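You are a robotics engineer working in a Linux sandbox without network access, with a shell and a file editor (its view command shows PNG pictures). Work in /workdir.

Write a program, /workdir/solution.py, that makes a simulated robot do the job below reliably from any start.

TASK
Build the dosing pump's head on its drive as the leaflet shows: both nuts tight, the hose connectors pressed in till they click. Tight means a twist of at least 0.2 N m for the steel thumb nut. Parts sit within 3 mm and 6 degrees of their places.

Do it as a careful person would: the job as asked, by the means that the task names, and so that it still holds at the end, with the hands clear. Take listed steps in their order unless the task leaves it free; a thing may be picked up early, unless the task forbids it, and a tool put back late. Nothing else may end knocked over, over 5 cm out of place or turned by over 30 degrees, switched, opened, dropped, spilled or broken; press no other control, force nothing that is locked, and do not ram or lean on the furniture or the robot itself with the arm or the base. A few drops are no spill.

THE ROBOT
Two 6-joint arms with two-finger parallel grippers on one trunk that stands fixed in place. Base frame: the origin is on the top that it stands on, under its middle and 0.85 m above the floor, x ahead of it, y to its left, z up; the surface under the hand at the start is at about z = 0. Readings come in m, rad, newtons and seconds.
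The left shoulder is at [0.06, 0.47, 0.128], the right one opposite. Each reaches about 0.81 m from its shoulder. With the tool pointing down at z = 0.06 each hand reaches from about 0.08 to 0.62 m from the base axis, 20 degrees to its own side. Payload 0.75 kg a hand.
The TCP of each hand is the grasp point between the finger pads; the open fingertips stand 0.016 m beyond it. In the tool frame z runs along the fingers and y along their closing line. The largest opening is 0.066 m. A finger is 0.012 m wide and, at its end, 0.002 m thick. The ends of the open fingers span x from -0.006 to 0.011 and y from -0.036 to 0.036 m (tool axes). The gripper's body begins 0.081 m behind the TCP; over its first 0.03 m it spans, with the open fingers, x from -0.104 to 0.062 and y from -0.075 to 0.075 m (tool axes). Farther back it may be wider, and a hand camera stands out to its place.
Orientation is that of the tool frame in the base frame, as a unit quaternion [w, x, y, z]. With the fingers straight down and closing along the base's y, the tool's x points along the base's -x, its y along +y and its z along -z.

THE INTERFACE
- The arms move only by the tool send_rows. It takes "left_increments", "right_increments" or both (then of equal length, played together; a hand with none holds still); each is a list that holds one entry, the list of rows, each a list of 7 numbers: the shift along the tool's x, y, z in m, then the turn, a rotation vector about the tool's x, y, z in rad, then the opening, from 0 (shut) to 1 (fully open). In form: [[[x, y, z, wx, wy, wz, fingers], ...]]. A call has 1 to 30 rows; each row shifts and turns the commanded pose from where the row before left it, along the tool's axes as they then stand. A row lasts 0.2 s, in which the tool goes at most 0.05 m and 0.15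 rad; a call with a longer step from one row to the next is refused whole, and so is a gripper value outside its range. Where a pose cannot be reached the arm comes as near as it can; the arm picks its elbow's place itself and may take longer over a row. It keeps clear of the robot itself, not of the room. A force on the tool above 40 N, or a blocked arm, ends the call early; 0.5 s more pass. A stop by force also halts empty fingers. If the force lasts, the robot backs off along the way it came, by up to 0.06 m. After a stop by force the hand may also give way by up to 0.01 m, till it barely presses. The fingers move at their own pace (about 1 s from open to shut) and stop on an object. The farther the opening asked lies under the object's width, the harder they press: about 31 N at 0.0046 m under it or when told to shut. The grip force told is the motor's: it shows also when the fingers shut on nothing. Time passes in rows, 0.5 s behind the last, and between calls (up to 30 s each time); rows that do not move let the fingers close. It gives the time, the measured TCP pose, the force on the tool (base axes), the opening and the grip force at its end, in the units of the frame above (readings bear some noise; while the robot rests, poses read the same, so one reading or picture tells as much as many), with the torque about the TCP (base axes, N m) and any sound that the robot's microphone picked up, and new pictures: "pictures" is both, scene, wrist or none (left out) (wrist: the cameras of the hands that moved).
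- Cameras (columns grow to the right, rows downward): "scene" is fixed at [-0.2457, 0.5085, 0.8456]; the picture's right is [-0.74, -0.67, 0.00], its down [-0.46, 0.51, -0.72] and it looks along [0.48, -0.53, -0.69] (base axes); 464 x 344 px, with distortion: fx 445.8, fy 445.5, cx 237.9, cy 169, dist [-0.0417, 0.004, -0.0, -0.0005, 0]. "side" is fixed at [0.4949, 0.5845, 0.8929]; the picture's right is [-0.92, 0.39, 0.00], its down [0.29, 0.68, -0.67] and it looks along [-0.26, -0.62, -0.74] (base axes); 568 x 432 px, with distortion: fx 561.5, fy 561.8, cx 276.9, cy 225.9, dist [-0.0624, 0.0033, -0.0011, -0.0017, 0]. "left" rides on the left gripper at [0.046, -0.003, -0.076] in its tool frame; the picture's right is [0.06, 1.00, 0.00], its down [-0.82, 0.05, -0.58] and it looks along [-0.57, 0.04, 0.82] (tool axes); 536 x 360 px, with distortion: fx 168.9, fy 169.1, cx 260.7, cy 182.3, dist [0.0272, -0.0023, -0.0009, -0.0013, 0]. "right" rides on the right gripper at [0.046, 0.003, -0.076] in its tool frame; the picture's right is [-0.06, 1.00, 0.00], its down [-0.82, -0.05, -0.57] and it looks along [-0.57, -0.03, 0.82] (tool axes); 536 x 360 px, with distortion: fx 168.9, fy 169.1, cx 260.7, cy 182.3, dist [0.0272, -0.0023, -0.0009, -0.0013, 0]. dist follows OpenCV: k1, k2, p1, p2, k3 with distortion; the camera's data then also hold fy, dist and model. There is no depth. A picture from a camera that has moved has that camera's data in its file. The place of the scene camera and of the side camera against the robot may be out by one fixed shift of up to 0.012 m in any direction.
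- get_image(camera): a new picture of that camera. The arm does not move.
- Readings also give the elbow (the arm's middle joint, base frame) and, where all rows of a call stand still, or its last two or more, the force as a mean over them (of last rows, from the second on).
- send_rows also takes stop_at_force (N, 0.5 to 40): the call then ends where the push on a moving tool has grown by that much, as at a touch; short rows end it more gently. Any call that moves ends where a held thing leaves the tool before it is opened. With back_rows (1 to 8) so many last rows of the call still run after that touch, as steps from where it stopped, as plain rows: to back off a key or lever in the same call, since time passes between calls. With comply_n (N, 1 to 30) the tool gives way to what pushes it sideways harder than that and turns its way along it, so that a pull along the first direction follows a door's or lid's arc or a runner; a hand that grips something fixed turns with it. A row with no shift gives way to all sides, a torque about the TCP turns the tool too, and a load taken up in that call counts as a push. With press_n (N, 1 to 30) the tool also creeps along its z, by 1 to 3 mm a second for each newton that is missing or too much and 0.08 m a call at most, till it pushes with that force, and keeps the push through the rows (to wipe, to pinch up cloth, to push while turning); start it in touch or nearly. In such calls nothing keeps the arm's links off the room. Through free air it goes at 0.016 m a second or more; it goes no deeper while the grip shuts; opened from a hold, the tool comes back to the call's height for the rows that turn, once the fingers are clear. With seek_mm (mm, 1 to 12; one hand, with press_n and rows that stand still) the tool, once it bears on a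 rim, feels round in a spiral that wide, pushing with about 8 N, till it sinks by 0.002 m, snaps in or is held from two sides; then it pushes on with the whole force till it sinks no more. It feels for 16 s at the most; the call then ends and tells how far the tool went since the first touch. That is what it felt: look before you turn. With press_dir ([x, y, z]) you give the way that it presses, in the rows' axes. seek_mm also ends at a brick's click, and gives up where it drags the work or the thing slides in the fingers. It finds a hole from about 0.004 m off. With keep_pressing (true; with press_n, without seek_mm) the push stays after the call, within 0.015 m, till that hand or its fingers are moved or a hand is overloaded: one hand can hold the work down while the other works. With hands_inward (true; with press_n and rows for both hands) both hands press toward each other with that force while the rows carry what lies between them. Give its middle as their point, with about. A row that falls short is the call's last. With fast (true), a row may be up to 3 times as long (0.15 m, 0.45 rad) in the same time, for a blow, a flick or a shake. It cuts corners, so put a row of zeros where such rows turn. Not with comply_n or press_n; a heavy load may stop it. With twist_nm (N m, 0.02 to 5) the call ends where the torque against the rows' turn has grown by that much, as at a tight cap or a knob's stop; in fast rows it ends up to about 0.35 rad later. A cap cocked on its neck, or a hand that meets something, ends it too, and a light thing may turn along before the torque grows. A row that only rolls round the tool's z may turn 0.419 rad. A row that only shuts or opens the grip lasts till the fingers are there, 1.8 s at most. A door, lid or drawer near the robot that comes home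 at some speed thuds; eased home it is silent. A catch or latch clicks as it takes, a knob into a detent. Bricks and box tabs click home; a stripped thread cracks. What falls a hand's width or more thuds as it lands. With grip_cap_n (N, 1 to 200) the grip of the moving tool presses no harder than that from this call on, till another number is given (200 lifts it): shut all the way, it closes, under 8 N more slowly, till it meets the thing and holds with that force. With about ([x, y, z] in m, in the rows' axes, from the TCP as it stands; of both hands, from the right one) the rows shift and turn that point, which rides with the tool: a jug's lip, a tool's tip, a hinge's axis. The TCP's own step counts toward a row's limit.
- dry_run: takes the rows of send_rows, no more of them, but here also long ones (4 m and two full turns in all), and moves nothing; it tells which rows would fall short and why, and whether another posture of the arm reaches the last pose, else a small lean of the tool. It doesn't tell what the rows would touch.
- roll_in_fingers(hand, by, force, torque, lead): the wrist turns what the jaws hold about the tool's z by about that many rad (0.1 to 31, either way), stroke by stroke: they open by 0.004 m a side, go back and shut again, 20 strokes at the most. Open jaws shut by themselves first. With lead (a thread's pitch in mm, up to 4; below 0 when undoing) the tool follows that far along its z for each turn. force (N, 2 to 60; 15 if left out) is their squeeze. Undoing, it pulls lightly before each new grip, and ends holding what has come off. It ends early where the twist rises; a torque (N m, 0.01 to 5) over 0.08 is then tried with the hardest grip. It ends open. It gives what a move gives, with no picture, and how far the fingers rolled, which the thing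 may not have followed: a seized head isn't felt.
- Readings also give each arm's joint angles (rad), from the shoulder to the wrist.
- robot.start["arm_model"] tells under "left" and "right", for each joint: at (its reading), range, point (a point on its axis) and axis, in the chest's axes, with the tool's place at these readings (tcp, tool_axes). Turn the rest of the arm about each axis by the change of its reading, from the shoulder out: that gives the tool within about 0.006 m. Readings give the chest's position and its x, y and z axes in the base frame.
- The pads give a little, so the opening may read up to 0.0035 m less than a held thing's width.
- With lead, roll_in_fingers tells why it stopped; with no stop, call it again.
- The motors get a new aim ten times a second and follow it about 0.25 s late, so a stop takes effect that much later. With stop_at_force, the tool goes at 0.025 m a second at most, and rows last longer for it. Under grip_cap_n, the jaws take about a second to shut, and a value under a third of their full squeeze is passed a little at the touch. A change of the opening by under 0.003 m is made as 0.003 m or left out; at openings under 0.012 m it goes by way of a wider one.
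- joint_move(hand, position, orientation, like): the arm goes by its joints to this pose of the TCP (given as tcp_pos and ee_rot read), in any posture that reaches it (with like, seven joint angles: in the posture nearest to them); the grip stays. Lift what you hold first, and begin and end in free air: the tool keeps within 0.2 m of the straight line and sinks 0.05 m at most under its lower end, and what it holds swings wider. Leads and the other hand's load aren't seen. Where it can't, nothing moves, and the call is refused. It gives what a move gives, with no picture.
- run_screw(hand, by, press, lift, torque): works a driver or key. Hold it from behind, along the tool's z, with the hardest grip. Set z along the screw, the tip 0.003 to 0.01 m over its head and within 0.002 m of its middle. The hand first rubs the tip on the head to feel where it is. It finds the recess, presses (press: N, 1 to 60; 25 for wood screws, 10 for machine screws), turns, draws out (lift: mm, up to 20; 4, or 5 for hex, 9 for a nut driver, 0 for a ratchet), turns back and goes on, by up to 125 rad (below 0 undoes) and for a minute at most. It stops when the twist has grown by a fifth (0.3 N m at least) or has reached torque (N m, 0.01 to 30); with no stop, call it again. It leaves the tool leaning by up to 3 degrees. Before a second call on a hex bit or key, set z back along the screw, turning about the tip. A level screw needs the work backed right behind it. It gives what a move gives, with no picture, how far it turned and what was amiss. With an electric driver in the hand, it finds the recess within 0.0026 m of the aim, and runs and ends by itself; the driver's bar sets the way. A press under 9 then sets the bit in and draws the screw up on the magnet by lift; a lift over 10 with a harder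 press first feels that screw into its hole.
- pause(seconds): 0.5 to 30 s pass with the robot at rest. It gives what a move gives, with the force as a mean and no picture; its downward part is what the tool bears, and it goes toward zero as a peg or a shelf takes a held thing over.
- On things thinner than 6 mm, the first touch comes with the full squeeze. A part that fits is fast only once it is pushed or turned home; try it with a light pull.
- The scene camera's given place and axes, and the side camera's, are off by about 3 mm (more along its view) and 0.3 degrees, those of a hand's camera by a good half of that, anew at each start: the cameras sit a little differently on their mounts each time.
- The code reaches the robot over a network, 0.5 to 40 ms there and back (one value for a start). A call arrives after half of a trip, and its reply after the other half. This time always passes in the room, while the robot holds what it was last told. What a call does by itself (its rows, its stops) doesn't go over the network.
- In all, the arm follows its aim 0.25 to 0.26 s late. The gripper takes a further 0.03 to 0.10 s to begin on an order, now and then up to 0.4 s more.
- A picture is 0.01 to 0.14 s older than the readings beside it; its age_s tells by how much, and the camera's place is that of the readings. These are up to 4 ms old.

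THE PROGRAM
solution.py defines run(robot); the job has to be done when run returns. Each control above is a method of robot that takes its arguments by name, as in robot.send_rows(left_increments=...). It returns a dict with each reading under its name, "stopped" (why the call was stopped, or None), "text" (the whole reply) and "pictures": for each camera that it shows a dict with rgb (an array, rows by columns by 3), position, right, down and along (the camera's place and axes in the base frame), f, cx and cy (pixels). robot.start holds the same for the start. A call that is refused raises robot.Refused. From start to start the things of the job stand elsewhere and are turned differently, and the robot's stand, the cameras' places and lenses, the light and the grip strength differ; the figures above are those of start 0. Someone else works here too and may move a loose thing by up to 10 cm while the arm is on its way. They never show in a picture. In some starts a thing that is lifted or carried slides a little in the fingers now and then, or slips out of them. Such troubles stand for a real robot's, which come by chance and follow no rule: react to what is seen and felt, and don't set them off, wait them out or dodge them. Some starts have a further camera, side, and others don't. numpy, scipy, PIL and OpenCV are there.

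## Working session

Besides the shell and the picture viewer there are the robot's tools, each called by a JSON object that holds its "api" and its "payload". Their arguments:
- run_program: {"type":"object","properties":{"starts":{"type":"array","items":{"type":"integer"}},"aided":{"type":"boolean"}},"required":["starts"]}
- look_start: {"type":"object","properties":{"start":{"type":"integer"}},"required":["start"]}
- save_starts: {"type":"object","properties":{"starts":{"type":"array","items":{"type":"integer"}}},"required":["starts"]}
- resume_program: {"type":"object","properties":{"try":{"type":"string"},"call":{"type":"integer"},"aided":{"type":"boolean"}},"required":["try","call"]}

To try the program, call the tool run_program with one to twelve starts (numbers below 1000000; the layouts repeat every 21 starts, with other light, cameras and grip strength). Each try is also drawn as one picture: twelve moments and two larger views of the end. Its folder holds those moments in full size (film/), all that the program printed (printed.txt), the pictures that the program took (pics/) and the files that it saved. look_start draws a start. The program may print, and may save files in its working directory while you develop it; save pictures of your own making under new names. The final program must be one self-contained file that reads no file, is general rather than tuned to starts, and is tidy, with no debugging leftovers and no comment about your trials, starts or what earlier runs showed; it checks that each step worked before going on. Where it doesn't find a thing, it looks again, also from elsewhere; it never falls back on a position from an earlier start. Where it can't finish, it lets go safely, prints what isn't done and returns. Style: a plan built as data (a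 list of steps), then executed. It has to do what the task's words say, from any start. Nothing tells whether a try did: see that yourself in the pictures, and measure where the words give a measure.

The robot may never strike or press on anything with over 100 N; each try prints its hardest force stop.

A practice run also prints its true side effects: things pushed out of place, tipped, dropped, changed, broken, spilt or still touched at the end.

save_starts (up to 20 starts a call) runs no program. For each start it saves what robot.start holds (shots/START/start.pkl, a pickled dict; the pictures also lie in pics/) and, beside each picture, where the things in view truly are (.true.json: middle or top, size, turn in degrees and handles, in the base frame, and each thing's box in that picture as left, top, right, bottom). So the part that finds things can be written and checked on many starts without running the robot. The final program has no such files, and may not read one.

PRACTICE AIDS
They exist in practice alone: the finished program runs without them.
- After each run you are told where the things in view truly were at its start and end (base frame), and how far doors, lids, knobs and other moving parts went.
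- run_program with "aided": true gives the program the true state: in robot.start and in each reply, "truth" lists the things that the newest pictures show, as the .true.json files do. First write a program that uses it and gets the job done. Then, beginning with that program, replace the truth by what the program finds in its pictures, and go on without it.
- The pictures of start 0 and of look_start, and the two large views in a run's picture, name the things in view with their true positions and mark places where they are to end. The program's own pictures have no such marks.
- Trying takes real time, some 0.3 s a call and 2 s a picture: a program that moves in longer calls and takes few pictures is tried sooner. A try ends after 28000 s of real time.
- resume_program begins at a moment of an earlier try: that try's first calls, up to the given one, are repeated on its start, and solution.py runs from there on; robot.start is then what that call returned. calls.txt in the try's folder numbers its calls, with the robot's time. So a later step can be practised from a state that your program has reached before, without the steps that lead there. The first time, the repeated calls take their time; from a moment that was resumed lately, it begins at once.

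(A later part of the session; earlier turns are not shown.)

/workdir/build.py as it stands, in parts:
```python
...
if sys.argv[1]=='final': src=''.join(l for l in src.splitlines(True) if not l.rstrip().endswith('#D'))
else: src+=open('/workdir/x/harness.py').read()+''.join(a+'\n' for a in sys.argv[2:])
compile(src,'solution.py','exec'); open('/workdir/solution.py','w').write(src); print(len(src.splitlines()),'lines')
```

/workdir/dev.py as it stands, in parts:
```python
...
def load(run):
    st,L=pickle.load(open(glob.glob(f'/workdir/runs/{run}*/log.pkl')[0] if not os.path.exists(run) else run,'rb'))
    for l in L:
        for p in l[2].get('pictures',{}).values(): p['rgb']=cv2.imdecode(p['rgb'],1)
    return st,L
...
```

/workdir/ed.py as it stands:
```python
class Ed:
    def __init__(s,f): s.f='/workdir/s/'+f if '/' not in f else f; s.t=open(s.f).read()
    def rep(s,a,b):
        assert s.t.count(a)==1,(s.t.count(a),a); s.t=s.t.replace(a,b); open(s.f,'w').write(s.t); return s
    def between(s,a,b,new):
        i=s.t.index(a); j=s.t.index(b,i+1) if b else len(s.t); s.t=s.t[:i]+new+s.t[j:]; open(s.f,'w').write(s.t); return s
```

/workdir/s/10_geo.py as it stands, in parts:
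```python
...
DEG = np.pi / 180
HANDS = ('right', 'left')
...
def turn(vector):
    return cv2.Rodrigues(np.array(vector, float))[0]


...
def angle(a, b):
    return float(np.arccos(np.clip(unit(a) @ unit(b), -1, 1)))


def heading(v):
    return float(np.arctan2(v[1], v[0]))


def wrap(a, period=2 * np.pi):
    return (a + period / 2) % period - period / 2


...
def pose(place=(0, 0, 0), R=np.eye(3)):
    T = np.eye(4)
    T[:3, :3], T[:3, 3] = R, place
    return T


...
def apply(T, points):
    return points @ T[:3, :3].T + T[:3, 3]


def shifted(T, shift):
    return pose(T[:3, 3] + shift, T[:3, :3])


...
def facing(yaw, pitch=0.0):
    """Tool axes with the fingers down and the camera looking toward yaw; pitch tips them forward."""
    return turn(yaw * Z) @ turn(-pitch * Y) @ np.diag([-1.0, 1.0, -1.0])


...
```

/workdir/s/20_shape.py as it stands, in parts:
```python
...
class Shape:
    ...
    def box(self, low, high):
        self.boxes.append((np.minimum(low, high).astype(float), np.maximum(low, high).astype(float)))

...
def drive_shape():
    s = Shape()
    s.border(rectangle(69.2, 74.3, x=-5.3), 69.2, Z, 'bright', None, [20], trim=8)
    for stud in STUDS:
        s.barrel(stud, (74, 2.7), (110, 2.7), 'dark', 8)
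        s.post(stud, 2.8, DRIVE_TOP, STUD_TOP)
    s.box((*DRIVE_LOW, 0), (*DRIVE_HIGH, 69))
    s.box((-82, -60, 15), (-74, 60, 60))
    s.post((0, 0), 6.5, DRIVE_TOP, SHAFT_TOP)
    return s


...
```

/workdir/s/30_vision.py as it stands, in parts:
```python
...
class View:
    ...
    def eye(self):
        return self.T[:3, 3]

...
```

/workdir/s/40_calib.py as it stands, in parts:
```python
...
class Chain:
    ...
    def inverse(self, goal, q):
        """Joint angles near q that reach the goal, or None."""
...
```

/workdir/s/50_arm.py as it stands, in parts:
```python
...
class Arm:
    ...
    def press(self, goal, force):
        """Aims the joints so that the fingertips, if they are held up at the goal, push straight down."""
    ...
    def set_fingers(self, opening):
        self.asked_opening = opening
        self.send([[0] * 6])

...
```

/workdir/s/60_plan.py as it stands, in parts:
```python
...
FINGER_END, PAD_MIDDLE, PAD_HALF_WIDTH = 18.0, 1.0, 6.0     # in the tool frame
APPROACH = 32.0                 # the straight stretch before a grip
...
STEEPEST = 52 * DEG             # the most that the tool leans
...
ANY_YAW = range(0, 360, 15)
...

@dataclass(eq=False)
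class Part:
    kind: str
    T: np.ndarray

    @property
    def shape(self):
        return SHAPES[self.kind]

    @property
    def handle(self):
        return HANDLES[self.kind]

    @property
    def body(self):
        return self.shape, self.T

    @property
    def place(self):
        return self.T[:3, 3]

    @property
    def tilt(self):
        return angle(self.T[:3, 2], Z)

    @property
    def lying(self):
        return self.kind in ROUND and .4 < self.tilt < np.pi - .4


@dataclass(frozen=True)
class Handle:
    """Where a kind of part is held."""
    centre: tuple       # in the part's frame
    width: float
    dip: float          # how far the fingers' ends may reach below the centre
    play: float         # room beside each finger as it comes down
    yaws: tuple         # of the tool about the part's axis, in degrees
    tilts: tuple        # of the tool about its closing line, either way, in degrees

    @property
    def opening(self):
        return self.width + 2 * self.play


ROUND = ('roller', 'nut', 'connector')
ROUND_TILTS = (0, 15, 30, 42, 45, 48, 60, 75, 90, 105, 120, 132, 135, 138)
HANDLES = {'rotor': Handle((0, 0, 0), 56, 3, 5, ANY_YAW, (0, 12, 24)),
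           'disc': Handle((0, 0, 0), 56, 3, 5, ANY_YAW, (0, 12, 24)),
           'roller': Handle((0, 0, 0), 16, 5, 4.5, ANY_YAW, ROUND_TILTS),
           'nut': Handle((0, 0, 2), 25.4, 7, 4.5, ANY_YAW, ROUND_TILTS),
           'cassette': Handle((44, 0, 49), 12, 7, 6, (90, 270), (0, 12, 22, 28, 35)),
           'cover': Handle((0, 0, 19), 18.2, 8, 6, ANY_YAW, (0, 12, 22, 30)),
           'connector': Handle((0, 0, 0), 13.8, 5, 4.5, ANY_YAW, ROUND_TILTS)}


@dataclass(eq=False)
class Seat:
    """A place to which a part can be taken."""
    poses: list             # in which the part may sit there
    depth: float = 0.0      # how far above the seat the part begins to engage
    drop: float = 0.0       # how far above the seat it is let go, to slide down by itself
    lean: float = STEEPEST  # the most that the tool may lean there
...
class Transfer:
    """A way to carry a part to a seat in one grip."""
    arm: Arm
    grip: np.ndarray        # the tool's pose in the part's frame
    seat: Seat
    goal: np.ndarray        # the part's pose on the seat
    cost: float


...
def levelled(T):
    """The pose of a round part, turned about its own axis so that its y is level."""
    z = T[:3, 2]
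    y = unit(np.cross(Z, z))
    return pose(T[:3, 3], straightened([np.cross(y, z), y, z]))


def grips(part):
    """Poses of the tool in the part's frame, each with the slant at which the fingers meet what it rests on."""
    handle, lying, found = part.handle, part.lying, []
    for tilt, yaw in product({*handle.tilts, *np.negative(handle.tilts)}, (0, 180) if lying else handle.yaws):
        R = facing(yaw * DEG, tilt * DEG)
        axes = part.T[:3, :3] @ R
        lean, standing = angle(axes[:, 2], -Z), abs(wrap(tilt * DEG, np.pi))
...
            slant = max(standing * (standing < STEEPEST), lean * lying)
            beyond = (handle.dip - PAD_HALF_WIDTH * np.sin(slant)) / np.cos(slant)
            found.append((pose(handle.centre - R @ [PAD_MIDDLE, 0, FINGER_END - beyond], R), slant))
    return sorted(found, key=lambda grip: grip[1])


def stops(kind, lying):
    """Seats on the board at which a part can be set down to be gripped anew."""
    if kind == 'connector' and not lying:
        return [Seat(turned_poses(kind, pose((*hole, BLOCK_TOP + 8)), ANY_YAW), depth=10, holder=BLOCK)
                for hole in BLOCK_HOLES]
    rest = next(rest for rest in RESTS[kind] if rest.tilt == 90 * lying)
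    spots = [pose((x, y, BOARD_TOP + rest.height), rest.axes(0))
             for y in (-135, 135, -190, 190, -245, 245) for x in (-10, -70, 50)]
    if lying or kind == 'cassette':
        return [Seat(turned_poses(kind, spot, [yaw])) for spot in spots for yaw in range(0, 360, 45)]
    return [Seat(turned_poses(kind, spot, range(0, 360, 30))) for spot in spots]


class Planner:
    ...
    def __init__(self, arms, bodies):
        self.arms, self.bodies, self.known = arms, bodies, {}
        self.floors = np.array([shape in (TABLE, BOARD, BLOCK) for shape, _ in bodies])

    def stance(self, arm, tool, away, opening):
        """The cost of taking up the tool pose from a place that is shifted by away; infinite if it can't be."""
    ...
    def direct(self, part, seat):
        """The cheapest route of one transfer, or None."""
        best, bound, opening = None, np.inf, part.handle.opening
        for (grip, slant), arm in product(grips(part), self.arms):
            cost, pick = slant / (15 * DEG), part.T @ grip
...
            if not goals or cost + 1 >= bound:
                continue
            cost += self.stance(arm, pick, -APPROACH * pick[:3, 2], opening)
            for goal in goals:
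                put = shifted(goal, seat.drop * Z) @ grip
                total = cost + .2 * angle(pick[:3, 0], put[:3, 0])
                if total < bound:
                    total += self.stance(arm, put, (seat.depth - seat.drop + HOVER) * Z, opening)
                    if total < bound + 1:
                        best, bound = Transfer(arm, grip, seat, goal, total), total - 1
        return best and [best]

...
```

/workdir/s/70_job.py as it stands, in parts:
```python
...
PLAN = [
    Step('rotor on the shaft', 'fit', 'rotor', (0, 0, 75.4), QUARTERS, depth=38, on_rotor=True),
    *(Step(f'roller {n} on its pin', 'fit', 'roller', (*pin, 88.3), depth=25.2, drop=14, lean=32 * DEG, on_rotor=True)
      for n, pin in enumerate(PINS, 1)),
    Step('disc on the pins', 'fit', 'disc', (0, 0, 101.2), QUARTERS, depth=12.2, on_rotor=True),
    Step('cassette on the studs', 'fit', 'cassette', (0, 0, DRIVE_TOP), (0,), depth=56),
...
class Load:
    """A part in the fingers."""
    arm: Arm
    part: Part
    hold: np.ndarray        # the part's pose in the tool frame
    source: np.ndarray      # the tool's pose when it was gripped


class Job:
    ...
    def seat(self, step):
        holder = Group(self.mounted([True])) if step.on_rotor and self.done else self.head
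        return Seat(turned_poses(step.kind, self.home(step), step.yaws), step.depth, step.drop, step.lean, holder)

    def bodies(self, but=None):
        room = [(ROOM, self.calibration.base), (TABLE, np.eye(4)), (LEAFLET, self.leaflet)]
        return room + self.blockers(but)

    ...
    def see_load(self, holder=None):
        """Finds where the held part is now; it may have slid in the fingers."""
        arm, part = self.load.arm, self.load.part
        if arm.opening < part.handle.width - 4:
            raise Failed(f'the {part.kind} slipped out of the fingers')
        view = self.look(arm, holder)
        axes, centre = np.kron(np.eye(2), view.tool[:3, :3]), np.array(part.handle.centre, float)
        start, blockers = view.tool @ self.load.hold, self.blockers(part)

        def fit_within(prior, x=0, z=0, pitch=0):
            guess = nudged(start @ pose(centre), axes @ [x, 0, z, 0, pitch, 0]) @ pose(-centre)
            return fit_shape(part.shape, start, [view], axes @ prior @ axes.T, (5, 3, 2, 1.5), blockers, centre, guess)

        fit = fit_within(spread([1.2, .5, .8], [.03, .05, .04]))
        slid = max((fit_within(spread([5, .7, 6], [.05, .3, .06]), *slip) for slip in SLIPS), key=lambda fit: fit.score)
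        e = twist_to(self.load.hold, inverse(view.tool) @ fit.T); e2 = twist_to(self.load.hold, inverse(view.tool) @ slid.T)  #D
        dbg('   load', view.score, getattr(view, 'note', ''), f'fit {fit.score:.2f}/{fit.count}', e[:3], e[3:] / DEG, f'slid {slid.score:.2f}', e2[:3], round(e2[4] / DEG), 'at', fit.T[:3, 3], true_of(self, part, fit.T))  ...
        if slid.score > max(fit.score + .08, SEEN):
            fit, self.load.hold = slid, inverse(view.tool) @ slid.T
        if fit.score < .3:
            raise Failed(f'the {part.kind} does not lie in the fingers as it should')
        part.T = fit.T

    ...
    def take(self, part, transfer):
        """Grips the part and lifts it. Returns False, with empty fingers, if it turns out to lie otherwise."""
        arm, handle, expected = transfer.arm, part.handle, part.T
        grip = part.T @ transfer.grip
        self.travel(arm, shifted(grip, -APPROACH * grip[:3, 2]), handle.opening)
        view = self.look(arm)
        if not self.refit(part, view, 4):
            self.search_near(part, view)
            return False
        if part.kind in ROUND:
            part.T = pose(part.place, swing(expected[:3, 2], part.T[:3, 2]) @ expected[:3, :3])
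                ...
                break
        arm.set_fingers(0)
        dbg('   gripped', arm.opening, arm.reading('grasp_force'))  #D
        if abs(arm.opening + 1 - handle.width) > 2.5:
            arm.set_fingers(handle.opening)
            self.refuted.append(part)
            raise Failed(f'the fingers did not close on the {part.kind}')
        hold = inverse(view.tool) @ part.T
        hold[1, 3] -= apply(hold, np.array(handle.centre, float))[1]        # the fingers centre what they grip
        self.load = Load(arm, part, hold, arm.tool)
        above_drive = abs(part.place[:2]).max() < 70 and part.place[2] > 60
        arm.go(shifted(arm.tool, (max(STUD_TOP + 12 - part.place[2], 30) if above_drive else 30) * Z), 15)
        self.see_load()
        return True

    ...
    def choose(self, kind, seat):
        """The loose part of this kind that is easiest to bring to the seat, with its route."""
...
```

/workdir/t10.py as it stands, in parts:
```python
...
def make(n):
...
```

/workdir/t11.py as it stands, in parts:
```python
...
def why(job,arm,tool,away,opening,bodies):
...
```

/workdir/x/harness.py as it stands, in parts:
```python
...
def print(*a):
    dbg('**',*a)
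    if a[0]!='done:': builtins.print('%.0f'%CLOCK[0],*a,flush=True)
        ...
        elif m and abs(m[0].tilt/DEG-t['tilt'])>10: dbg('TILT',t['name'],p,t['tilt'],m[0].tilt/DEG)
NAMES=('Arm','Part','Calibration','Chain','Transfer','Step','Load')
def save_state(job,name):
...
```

View /workdir/v/a.png

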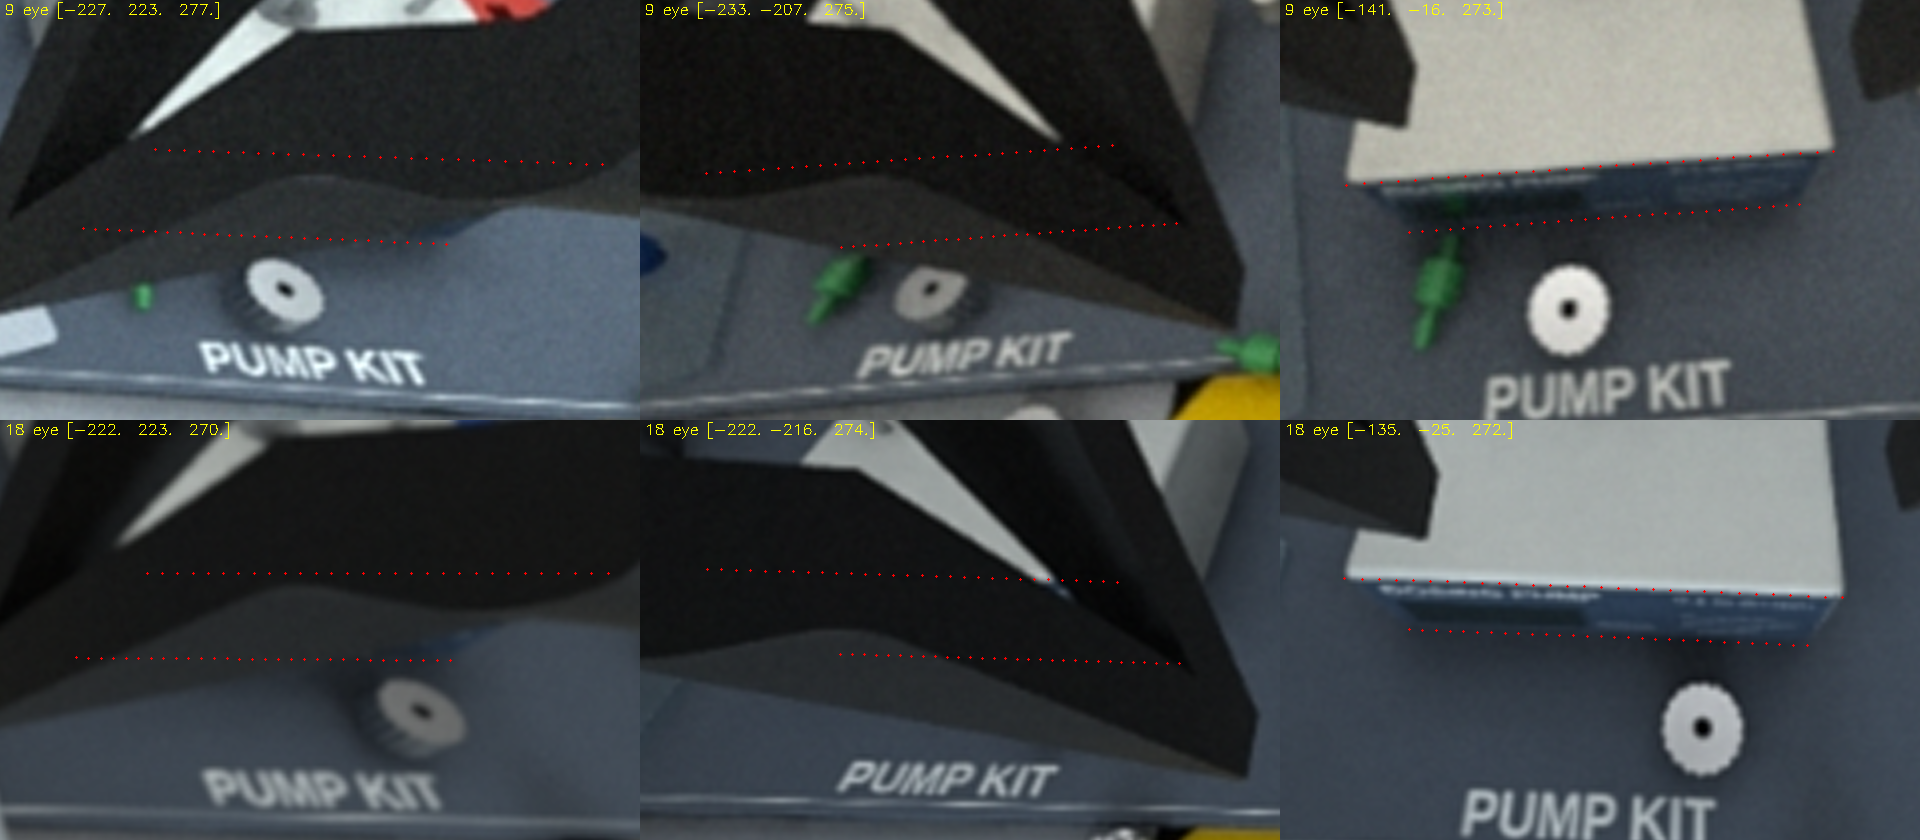

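```bash
cd /workdir; python3 - <<'E'
from ed import Ed
Ed('20_shape.py').rep("    s.box((-82, -60, 15), (-74, 60, 60))\n","")
e=Ed('60_plan.py')
e.rep("ROUND_TILTS = (0, 15, 30, 42, 45, 48, 60, 75, 90, 105, 120, 132, 135, 138)","""ROUND_TILTS = (0, 7, 15, 30, 42, 45, 48, 60, 75, 82, 90, 98, 105, 120, 132, 135, 138)
# Grips for cramped places: by how much the pads are set off sideways and upward, and what that costs.
CRAMPED = [(-3, 0, 3), (3, 0, 3), (0, 3, 3), (-3, 3, 6), (3, 3, 6)]""")
e.between("def grips(part)","def stops(",'''def grips(part):
    """Poses of the tool in the part's frame with their costs, the cheapest first."""
    handle, lying, found = part.handle, part.lying, []
    for tilt, yaw in product({*handle.tilts, *np.negative(handle.tilts)}, (0, 180) if lying else handle.yaws):
        R = facing(yaw * DEG, tilt * DEG)
        axes = part.T[:3, :3] @ R
        lean, standing = angle(axes[:, 2], -Z), abs(wrap(tilt * DEG, np.pi))
        if lean < STEEPEST and abs(axes[2, 1]) < .35:
            slant = max(standing * (standing < STEEPEST), lean * lying)     # of the fingers against the ground
            for aside, up, cost in [(0, 0, 0)] + CRAMPED * (part.kind in ROUND and lean < 32 * DEG):
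                beyond = (handle.dip - up - PAD_HALF_WIDTH * np.sin(slant)) / np.cos(slant)
                place = handle.centre - R @ [PAD_MIDDLE + aside, 0, FINGER_END - beyond]
                found.append((pose(place, R), cost + slant / (15 * DEG)))
    return sorted(found, key=lambda grip: grip[1])


''')
e.rep('''        for (grip, slant), arm in product(grips(part), self.arms):
            cost, pick = slant / (15 * DEG), part.T @ grip
            goals = [goal for goal in seat.poses if (up := goal[2] @ grip)[2] < -np.cos(seat.lean) and abs(up[1]) < .1]
            if not goals or cost + 1 >= bound:
                continue
            cost += self.stance(arm, pick, -APPROACH * pick[:3, 2], opening)
            for goal in goals:
                put = shifted(goal, seat.drop * Z) @ grip
''','''        goals = np.array(seat.poses)
        for (grip, cost), arm in product(grips(part), self.arms):
            if cost + 1 >= bound:
                break
            up = goals[:, 2] @ grip
            fitting = (up[:, 2] < -np.cos(seat.lean)) & (abs(up[:, 1]) < .1)
            if not fitting.any():
                continue
            pick = part.T @ grip
            cost += self.stance(arm, pick, -APPROACH * pick[:3, 2], opening)
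            for goal in goals[fitting & (cost < bound)]:
                put = shifted(goal, seat.drop * Z) @ grip
''')
E
sed -i 's/(part.kind in ROUND and lean < 32 \* DEG)/bool(part.kind in ROUND and lean < 32 * DEG)/' s/60_plan.py
cat > /tmp/run10.sh <<'E'
cd /workdir; export OMP_NUM_THREADS=1; (python3 t10.py 0 1 2 3 4 5 6 7 8 9 10 > /tmp/a.txt 2>&1 & python3 t10.py 11 12 13 14 15 16 17 18 19 20 > /tmp/b.txt 2>&1; wait); cat /tmp/a.txt /tmp/b.txt | sed 's/ r..\[r[2-5]\/[0-9]*\]//g; s/ dis\[r[2-5]\/0\]//'
E
time bash /tmp/run10.sh
```

```text
0:(12s)(12s) rol[r8/0](11s) cas[r5/35] cov[l4/22] nut[r3/0] nut[r2/0] con[r8/48,r4/0](8s) con[r13/30,r7/45,r4/0](5s)
1: cas[l5/35] cov[r3/12] nut[r3/7] nut[r2/0] con[r4/8,r7/45,r4/0](12s) con[r4/0,r7/45,r4/0](6s)
2: cas[l7/35] cov[r3/12] nut[r3/0] nut[r3/7] con[r3/0,r7/48,r4/0](11s) con[r7/15,r7/45,r4/0](5s)
3: rol[l5/15] cas[l6/35] cov[r4/22] nut[r2/0] nut[r7/45,r2/0] con[r3/0,r7/48,r4/0](7s) con:FAIL[([-61.0, 107.0, 15.0], 91)]
4: cas[l6/35] cov[r4/22] nut[r3/0] nut[r9/30,r2/0] con[r10/48,r4/0](8s) con[r4/0,r7/45,r4/0](6s)
5:(9s)(9s) rol[r7/30](17s) rol[r6/0,r7/45,r3/0](8s) cas[r5/35] cov[l4/22] nut[r2/0] nut[r3/7] con[r6/0,r7/45,r4/0](7s) con:FAIL[([-213.0, -195.0, 7.0], 91)]
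6: rol[l5/30] cas[l6/35] cov[r4/22] nut[r2/0] nut[r5/30,r2/0](5s) con[r5/15,r7/45,r4/0](10s) con[r5/15,r7/45,r4/0](5s)
7: rol[l5/15] cas[l1/0,r6/12] cov[l5/22] nut[r2/0] nut[r5/7] con[r9/45,r4/0](7s) con[r4/0,r7/45,r4/0](5s)
8: cas[l7/35] cov[r3/12] nut[r3/0] nut[r6/42,r2/0] con[r4/8,r8/48,r4/0](16s) con[r7/0,r7/45,r4/0](6s)
9: cas[l6/35] cov[r2/0] nut[r3/0] nut[r4/7] con[r4/0,r7/45,r4/0](11s) con[r14/8,r7/48,r4/0](6s)
10: cas[r5/28] cov[r3/12] nut[r3/0] nut[r3/7] con[r3/0,r7/48,r4/0](10s) con[r5/8,r7/45,r4/0](5s)
11: cas[l5/35] cov[r4/22] nut[r3/7] nut[r2/0] con[r4/0,r7/45,r4/0](12s) con[r4/0,r7/45,r4/0](6s)
12: cas[l5/28] cov[l4/22] nut[r5/15] nut[r3/0] con[r4/8,r7/45,r4/0](16s) con[r6/45,r7/48,r4/0](11s)
13: cas[l6/35] cov[r3/12] nut[r2/0] nut[r2/0] con[r7/48,r4/0](9s) con[r4/0,r7/45,r4/0](5s)
14: rol[r6/0](22s) rol[l5/15] rol[r4/0,r7/45,r3/0](9s) cas[l6/35] cov[r3/22] nut[r3/0] nut[r7/45,r2/0] con[r3/0,r7/48,r4/0](11s) con[r4/0,r7/45,r4/0](5s)
15: cas[l6/35] cov[r4/22] nut[r3/0] nut[r2/0] con[r3/0,r7/48,r4/0](11s) con[r4/0,r7/45,r4/0](5s)
16: cas[l1/0,l6/35] cov[r3/0] nut[r2/0] nut[r2/0] con[r8/48,r4/0](7s) con[r4/0,r7/45,r4/0](5s)
17: rol[l4/15] cas[l5/35] cov[r4/22] nut[r3/0] nut[r3/0] con[r4/8,r7/45,r4/0](11s) con[r7/45,r7/48,r4/0](7s)
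18: cas[l6/35] cov[r2/0] nut[r4/7] nut[r3/0,r7/45,r2/0](5s) con[r7/45,r4/0](8s) con[r4/0,r7/45,r4/0](6s)
19: cas[l6/35] cov[l5/30] nut[r2/0] nut[r3/7] con[r3/0,r7/48,r4/0](11s) con[r7/45,r7/48,r4/0](8s)
20: cas[l6/35] cov[r4/22] nut[r2/0] nut[r2/0] con[r8/48,r4/0](4s) con:FAIL[([-133.0, 31.0, 15.0], 91)]
real	5m32.127s
user	10m15.166s
sys	0m0.122s
```

```bash
cd /workdir; cat > t12.py <<'E'
from t11 import *
for n,kind,sel,done in ((3,'connector',lambda p:p.place[1]>0,13),(5,'connector',lambda p:p.place[0]<-200,13),(20,'connector',lambda p:p.place[1]>0,13)):
    job=make(n); job.done=PLAN[:done]; part=[p for p in job.loose if p.kind==kind and sel(p)][0]
    job.loose=[part]
    if part.lying: part.T=levelled(part.T)
    print(n,part.place,heading(part.T[:3,2])/DEG,'base',apply(inverse(job.calibration.base),part.place))
    B=job.bodies(part); res={}
    for grip,cost in grips(part):
        T=part.T@grip
        for h in HANDS:
            w=why(job,job.arms[h],T,-32*T[:3,2],part.handle.opening,B)
            if cost<3.5 and not w.startswith('noIK'): res.setdefault((h,round(angle(grip[:3,2],-Z)/DEG)),[]).append('%s'%(w[:16]))
    for k,v in sorted(res.items()): print('  ',k,v[:8])
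E
python3 t12.py
```

```text
3 [-61. 107.  15.] 23.000000000000004 base [269.  17.  15.]
   ('left', 42) ['cassette-6.2', 'cassette-6.7']
   ('left', 45) ['cassette-8.0', 'cassette-8.5']
   ('left', 48) ['cassette-9.4', 'cassette-9.7']
   ('left', 60) ['cassette-10.1', 'cassette-9.8']
   ('left', 75) ['cassette-10.3', 'cassette-10.9']
   ('left', 82) ['drive-9.9', 'drive-10.5']
   ('left', 90) ['drive-10.0', 'drive-9.8', 'drive-11.2', 'drive-10.4', 'drive-10.0', 'drive-11.0', 'drive-11.4', 'nut-10.4']
   ('left', 98) ['drive-11.5', 'drive-10.6', 'drive-10.3', 'drive-9.6', 'drive-11.6', 'drive-10.1', 'drive-10.9', 'drive-10.3']
   ('left', 105) ['drive-10.4', 'drive-11.0']
   ('left', 120) ['lim[1.35, 0.67, ', 'lim[1.34, 0.67, ']
   ('left', 132) ['lim[1.42, 0.73, ', 'lim[1.42, 0.74, ']
   ('left', 135) ['lim[1.43, 0.75, ', 'lim[1.44, 0.76, ']
   ('left', 138) ['lim[1.45, 0.77, ', 'lim[1.45, 0.78, ']
   ('right', 75) ['cassette-10.3', 'cassette-10.9']
   ('right', 82) ['drive-9.9', 'drive-10.5']
   ('right', 90) ['drive-10.0', 'drive-9.8', 'drive-11.2', 'drive-10.4', 'drive-10.0', 'drive-11.0', 'drive-11.4', 'nut-10.4']
   ('right', 98) ['drive-11.5', 'drive-10.6', 'drive-10.3', 'drive-9.6', 'drive-11.6', 'drive-10.2', 'drive-10.9', 'drive-10.3']
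   ('right', 105) ['drive-10.4', 'drive-11.0']
   ('right', 120) ['lim[1.32, 0.53, ', 'lim[1.32, 0.53, ']
   ('right', 132) ['lim[1.39, 0.51, ', 'lim[1.39, 0.51, ']
   ('right', 135) ['lim[1.41, 0.52, ', 'lim[1.41, 0.52, ']
   ('right', 138) ['lim[1.42, 0.52, ', 'lim[1.42, 0.52, ']
5 [-212.63 -194.65    7.  ] 73.0 base [ 100. -267.    7.]
   ('left', 42) ['lim[1.42, 1.1, 0', 'lim[1.42, 1.11, ']
   ('left', 45) ['lim[1.42, 1.14, ', 'lim[1.42, 1.15, ']
   ('left', 48) ['lim[1.43, 1.24, ', 'lim[1.43, 1.22, ']
   ('right', 42) ['lim[1.32, 0.42, ', 'lim[1.32, 0.41, ']
   ('right', 45) ['lim[1.32, 0.38, ', 'lim[1.32, 0.37, ']
   ('right', 48) ['lim[1.33, 0.34, ', 'lim[1.33, 0.34, ']
   ('right', 60) ['lim[1.33, 0.18, ', 'lim[1.33, 0.19, ']
   ('right', 75) ['lim[1.35, -0.01,', 'lim[1.35, -0.0, ']
   ('right', 82) ['lim[1.36, -0.1, ', 'lim[1.36, -0.09,']
   ('right', 90) ['lim[1.37, -0.2, ', 'lim[1.37, -0.19,', 'lim[1.37, -0.19,', 'lim[1.38, -0.21,', 'lim[1.37, -0.21,', 'lim[1.38, -0.2, ', 'lim[1.37, -0.18,', 'lim[1.37, -0.2, ']
   ('right', 98) ['lim[1.39, -0.3, ', 'lim[1.39, -0.29,', 'lim[1.39, -0.29,', 'lim[1.4, -0.31, ', 'lim[1.39, -0.31,', 'lim[1.39, -0.3, ', 'lim[1.39, -0.28,', 'lim[1.39, -0.3, ']
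   ('right', 105) ['lim[1.42, -0.38,', 'lim[1.41, -0.37,']
   ('right', 120) ['lim[1.5, -0.52, ', 'lim[1.49, -0.52,']
   ('right', 132) ['lim[1.63, -0.55,', 'lim[1.63, -0.55,']
   ('right', 135) ['lim[1.67, -0.53,', 'lim[1.68, -0.52,']
   ('right', 138) ['lim[1.74, -0.48,', 'lim[1.75, -0.46,']
20 [-133.   31.   15.] 110.00000000000001 base [197. -59.  15.]
   ('left', 42) ['lim[1.36, 0.43, ', 'lim[1.36, 0.43, ']
   ('left', 45) ['lim[1.36, 0.43, ', 'lim[1.35, 0.43, ']
   ('left', 48) ['lim[1.35, 0.43, ', 'lim[1.35, 0.43, ']
   ('left', 60) ['lim[1.34, 0.47, ', 'lim[1.34, 0.47, ']
   ('left', 75) ['lim[1.33, 0.59, ', 'lim[1.33, 0.58, ']
   ('left', 82) ['lim[1.32, 0.66, ', 'lim[1.32, 0.66, ']
   ('left', 90) ['lim[1.32, 0.78, ', 'lim[1.32, 0.77, ', 'lim[1.32, 0.76, ', 'lim[1.32, 0.79, ', 'lim[1.32, 0.77, ', 'lim[1.32, 0.78, ', 'lim[1.32, 0.75, ', 'lim[1.32, 0.76, ']
   ('left', 98) ['lim[1.31, 0.92, ', 'lim[1.31, 0.91, ', 'lim[1.31, 0.91, ', 'lim[1.31, 0.94, ', 'lim[1.31, 0.92, ', 'lim[1.31, 0.93, ', 'lim[1.31, 0.89, ', 'lim[1.31, 0.91, ']
   ('left', 105) ['lim[1.31, 1.15, ']
   ('right', 42) ['lim[1.43, 0.99, ', 'lim[1.43, 0.98, ']
   ('right', 45) ['lim[1.42, 0.95, ', 'lim[1.42, 0.94, ']
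   ('right', 48) ['lim[1.41, 0.9, 1', 'lim[1.42, 0.9, 0']
   ('right', 60) ['lim[1.38, 0.74, ', 'lim[1.38, 0.73, ']
   ('right', 75) ['lim[1.32, 0.56, ', 'lim[1.33, 0.57, ']
   ('right', 82) ['lim[1.29, 0.49, ', 'lim[1.3, 0.49, 1']
   ('right', 90) ['cassette-4.9', 'cassette-4.9', 'cassette-4.9', 'cassette-4.8', 'cassette-1.9', 'cassette-4.8', 'cassette-4.9', 'cassette-1.9']
   ('right', 98) ['cassette-5.1', 'cassette-6.4', 'cassette-6.2', 'cassette-5.5', 'cassette-3.5', 'cassette-5.2', 'cassette-6.0', 'cassette-3.4']
   ('right', 105) ['cassette-5.5', 'cassette-6.2']
   ('right', 120) ['drive-7.6', 'drive-7.0']
   ('right', 132) ['cassette-16.7', 'cassette-17.2']
   ('right', 135) ['cassette-17.9', 'cassette-17.3']
   ('right', 138) ['cassette-16.4', 'cassette-16.8']
```

```bash
cd /workdir; python3 - <<'E'
from ed import Ed
e=Ed('60_plan.py')
e.rep('''    @property
    def handle(self):
        return HANDLES[self.kind]

''','')
e.between("@dataclass(frozen=True)\nclass Handle","@dataclass(eq=False)\nclass Seat",'''@dataclass(frozen=True)
class Handle:
    """Where a kind of part is held."""
    centre: tuple       # in the part's frame
    width: float
    dip: float          # how far the fingers' ends may reach below the centre
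    play: float         # room beside each finger as it comes down
    yaws: tuple         # of the tool about the part's axis, in degrees
    tilts: tuple        # of the tool about its closing line, either way, in degrees

    @property
    def opening(self):
        return self.width + 2 * self.play


ROUND = ('roller', 'nut', 'connector')
ROUND_TILTS = (0, 7, 15, 30, 42, 45, 48, 60, 75, 82, 90, 98, 105, 120, 132, 135, 138)
HANDLES = {'rotor': Handle((0, 0, 0), 56, 3, 5, ANY_YAW, (0, 12, 24)),
           'disc': Handle((0, 0, 0), 56, 3, 5, ANY_YAW, (0, 12, 24)),
           'roller': Handle((0, 0, 0), 16, 5, 4.5, ANY_YAW, ROUND_TILTS),
           'nut': Handle((0, 0, 2), 25.4, 7, 4.5, ANY_YAW, ROUND_TILTS),
           'cassette': Handle((44, 0, 49), 12, 7, 6, (90, 270), (0, 12, 22, 28, 35)),
           'cover': Handle((0, 0, 19), 18.2, 8, 6, ANY_YAW, (0, 12, 22, 30)),
           'connector': Handle((0, 0, 0), 13.8, 5, 4.5, ANY_YAW, ROUND_TILTS)}
# A round part that lies can also be held by its two ends; yaws and tilts then count from the upright.
END_HANDLES = {kind: Handle((0, 0, 0), width, 5, 4, (90, 270), (0, 10, 20, 30))
               for kind, width in zip(ROUND, (17, 16, 36))}
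# Grips for cramped places: by how much the pads are set off sideways and upward, and what that costs.
CRAMPED = [(-3, 0, 3), (3, 0, 3), (0, 3, 3)]


''')
e.rep("    grip: np.ndarray        # the tool's pose in the part's frame\n","    handle: Handle\n    grip: np.ndarray        # the tool's pose in the part's frame\n")
e.between("def grips(part)","def stops(",'''def grips(part):
    """Handles, poses of the tool in the part's frame and their costs; the cheapest come first."""
    side, found = HANDLES[part.kind], []
    ways = [(side, (0, 180) if part.lying else side.yaws, np.eye(3), 0)]
    if part.lying:
        ways.append((END_HANDLES[part.kind], END_HANDLES[part.kind].yaws, turn(-np.pi / 2 * Y), 2))
    for handle, yaws, frame, fee in ways:
        for tilt, yaw in product({*handle.tilts, *np.negative(handle.tilts)}, yaws):
            R = frame @ facing(yaw * DEG, tilt * DEG)
            axes = part.T[:3, :3] @ R
            lean, standing = angle(axes[:, 2], -Z), abs(wrap(tilt * DEG, np.pi))
            if lean > STEEPEST or abs(axes[2, 1]) > .35:
                continue
            slant = max(standing * (standing < STEEPEST), lean * part.lying)    # of the fingers against the ground
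            for aside, up, cost in [(0, 0, 0)] + CRAMPED * bool(part.kind in ROUND and handle is side and lean < .55):
                beyond = (handle.dip - up - PAD_HALF_WIDTH * np.sin(slant)) / np.cos(slant)
                place = handle.centre - R @ [PAD_MIDDLE + aside, 0, FINGER_END - beyond]
                found.append((handle, pose(place, R), fee + cost + slant / (15 * DEG)))
    return sorted(found, key=lambda grip: grip[2])


''')
e.rep("best, bound, opening = None, np.inf, part.handle.opening\n        goals = np.array(seat.poses)\n        for (grip, cost), arm in product(grips(part), self.arms):","best, bound, goals = None, np.inf, np.array(seat.poses)\n        for (handle, grip, cost), arm in product(self.grips(part), self.arms):")
e.rep("-APPROACH * pick[:3, 2], opening)","-APPROACH * pick[:3, 2], handle.opening)").rep("HOVER) * Z, opening)","HOVER) * Z, handle.opening)").rep("Transfer(arm, grip,","Transfer(arm, handle, grip,")
e.rep("        self.arms, self.bodies, self.known = arms, bodies, {}\n","        self.arms, self.bodies, self.known, self.grips = arms, bodies, {}, cache(grips)\n")
e=Ed('70_job.py')
e.rep("    part: Part\n    hold:","    part: Part\n    handle: Handle\n    hold:")
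e.rep("        arm, part = self.load.arm, self.load.part\n        if arm.opening < part.handle.width - 4:","        arm, part, handle = self.load.arm, self.load.part, self.load.handle\n        if arm.opening < handle.width - 4:")
e.rep("np.array(part.handle.centre, float)","np.array(handle.centre, float)")
e.rep("transfer.arm, part.handle, part.T","transfer.arm, transfer.handle, part.T")
e.rep("Load(arm, part, hold,","Load(arm, part, handle, hold,")
e.rep('''        arm, part = self.load.arm, self.load.part
        arm.press(arm.tool, 0)
        arm.set_fingers(part.handle.opening)
''','''        arm = self.load.arm
        arm.press(arm.tool, 0)
        arm.set_fingers(self.load.handle.opening)
''')
Ed('/workdir/x/harness.py').rep("'Step','Load')","'Step','Load','Handle')")
E
cat > /tmp/prof.py <<'E'
import sys; sys.path.insert(0,'/workdir')
from t10 import *
import cProfile,pstats
for n in (3,5,20):
    job=make(n); job.done=PLAN[:13]; job.loose=[p for p in job.loose if p.kind=='connector' and (p.place[1]>0 or p.place[0]<-200)]
    pr=cProfile.Profile(); pr.enable(); part,route=job.choose('connector',job.seat(PLAN[13])); pr.disable()
    print([(t.arm.hand,t.handle.width,round(t.cost,1),t.goal[:3,3].round().tolist(),round(angle((t.goal@t.grip)[:3,2],-Z)/DEG)) for t in route])
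pstats.Stats(pr).sort_stats('cumtime').print_stats(18)
E
python3 /tmp/prof.py | cut -c1-160
```

```text
[('right', 36, np.float64(7.4), [-10.0, -190.0, 15.0], 10), ('right', 13.8, np.float64(6.8), [-95.0, -279.0, 28.0], 48), ('right', 13.8, np.float64(4.1), [-52.0
[('right', 36, np.float64(6.2), [-10.0, -135.0, 15.0], 10), ('right', 13.8, np.float64(6.8), [-95.0, -279.0, 28.0], 45), ('right', 13.8, np.float64(4.2), [-52.0
[('right', 36, np.float64(5.4), [-10.0, -190.0, 15.0], 0), ('right', 13.8, np.float64(6.8), [-95.0, -279.0, 28.0], 48), ('right', 13.8, np.float64(4.1), [-52.0,
         5570967 function calls (5569348 primitive calls) in 7.259 seconds

   Ordered by: cumulative time
   List reduced from 179 to 18 due to restriction <18>

   ncalls  tottime  percall  cumtime  percall filename:lineno(function)
        1    0.002    0.002    7.258    7.258 /workdir/s/70_job.py:394(choose)
        1    0.000    0.000    7.255    7.255 /workdir/s/60_plan.py:268(route)
     21/2    0.000    0.000    7.242    3.621 /workdir/s/60_plan.py:262(by_way_of)
     30/5    0.000    0.000    7.242    1.448 /workdir/s/60_plan.py:265(<genexpr>)
      100    0.178    0.002    7.154    0.072 /workdir/s/60_plan.py:236(direct)
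    18731    0.107    0.000    6.319    0.000 /workdir/s/60_plan.py:222(stance)
       20    0.000    0.000    6.193    0.310 /workdir/s/60_plan.py:273(stood)
      114    0.000    0.000    4.310    0.038 /workdir/s/60_plan.py:264(<genexpr>)
     1931    0.009    0.000    3.104    0.002 /workdir/s/50_arm.py:41(solve)
     1931    0.010    0.000    3.090    0.002 /workdir/s/40_calib.py:142(readings)
        6    0.000    0.000    2.908    0.485 /workdir/s/60_plan.py:274(<lambda>)
     1274    0.015    0.000    2.799    0.002 /workdir/s/60_plan.py:161(clearances)
     1367    0.527    0.000    2.492    0.002 /workdir/s/60_plan.py:150(gaps)
     1931    0.092    0.000    2.443    0.001 /workdir/s/40_calib.py:61(inverse)
    21020    0.896    0.000    1.753    0.000 /workdir/s/40_calib.py:46(forward)
5486/3911    0.002    0.000    1.489    0.000 {built-in method builtins.min}
     1080    0.002    0.000    1.487    0.001 /workdir/s/60_plan.py:230(<genexpr>)
     4744    0.314    0.000    1.260    0.000 /workdir/s/20_shape.py:100(distance)
```

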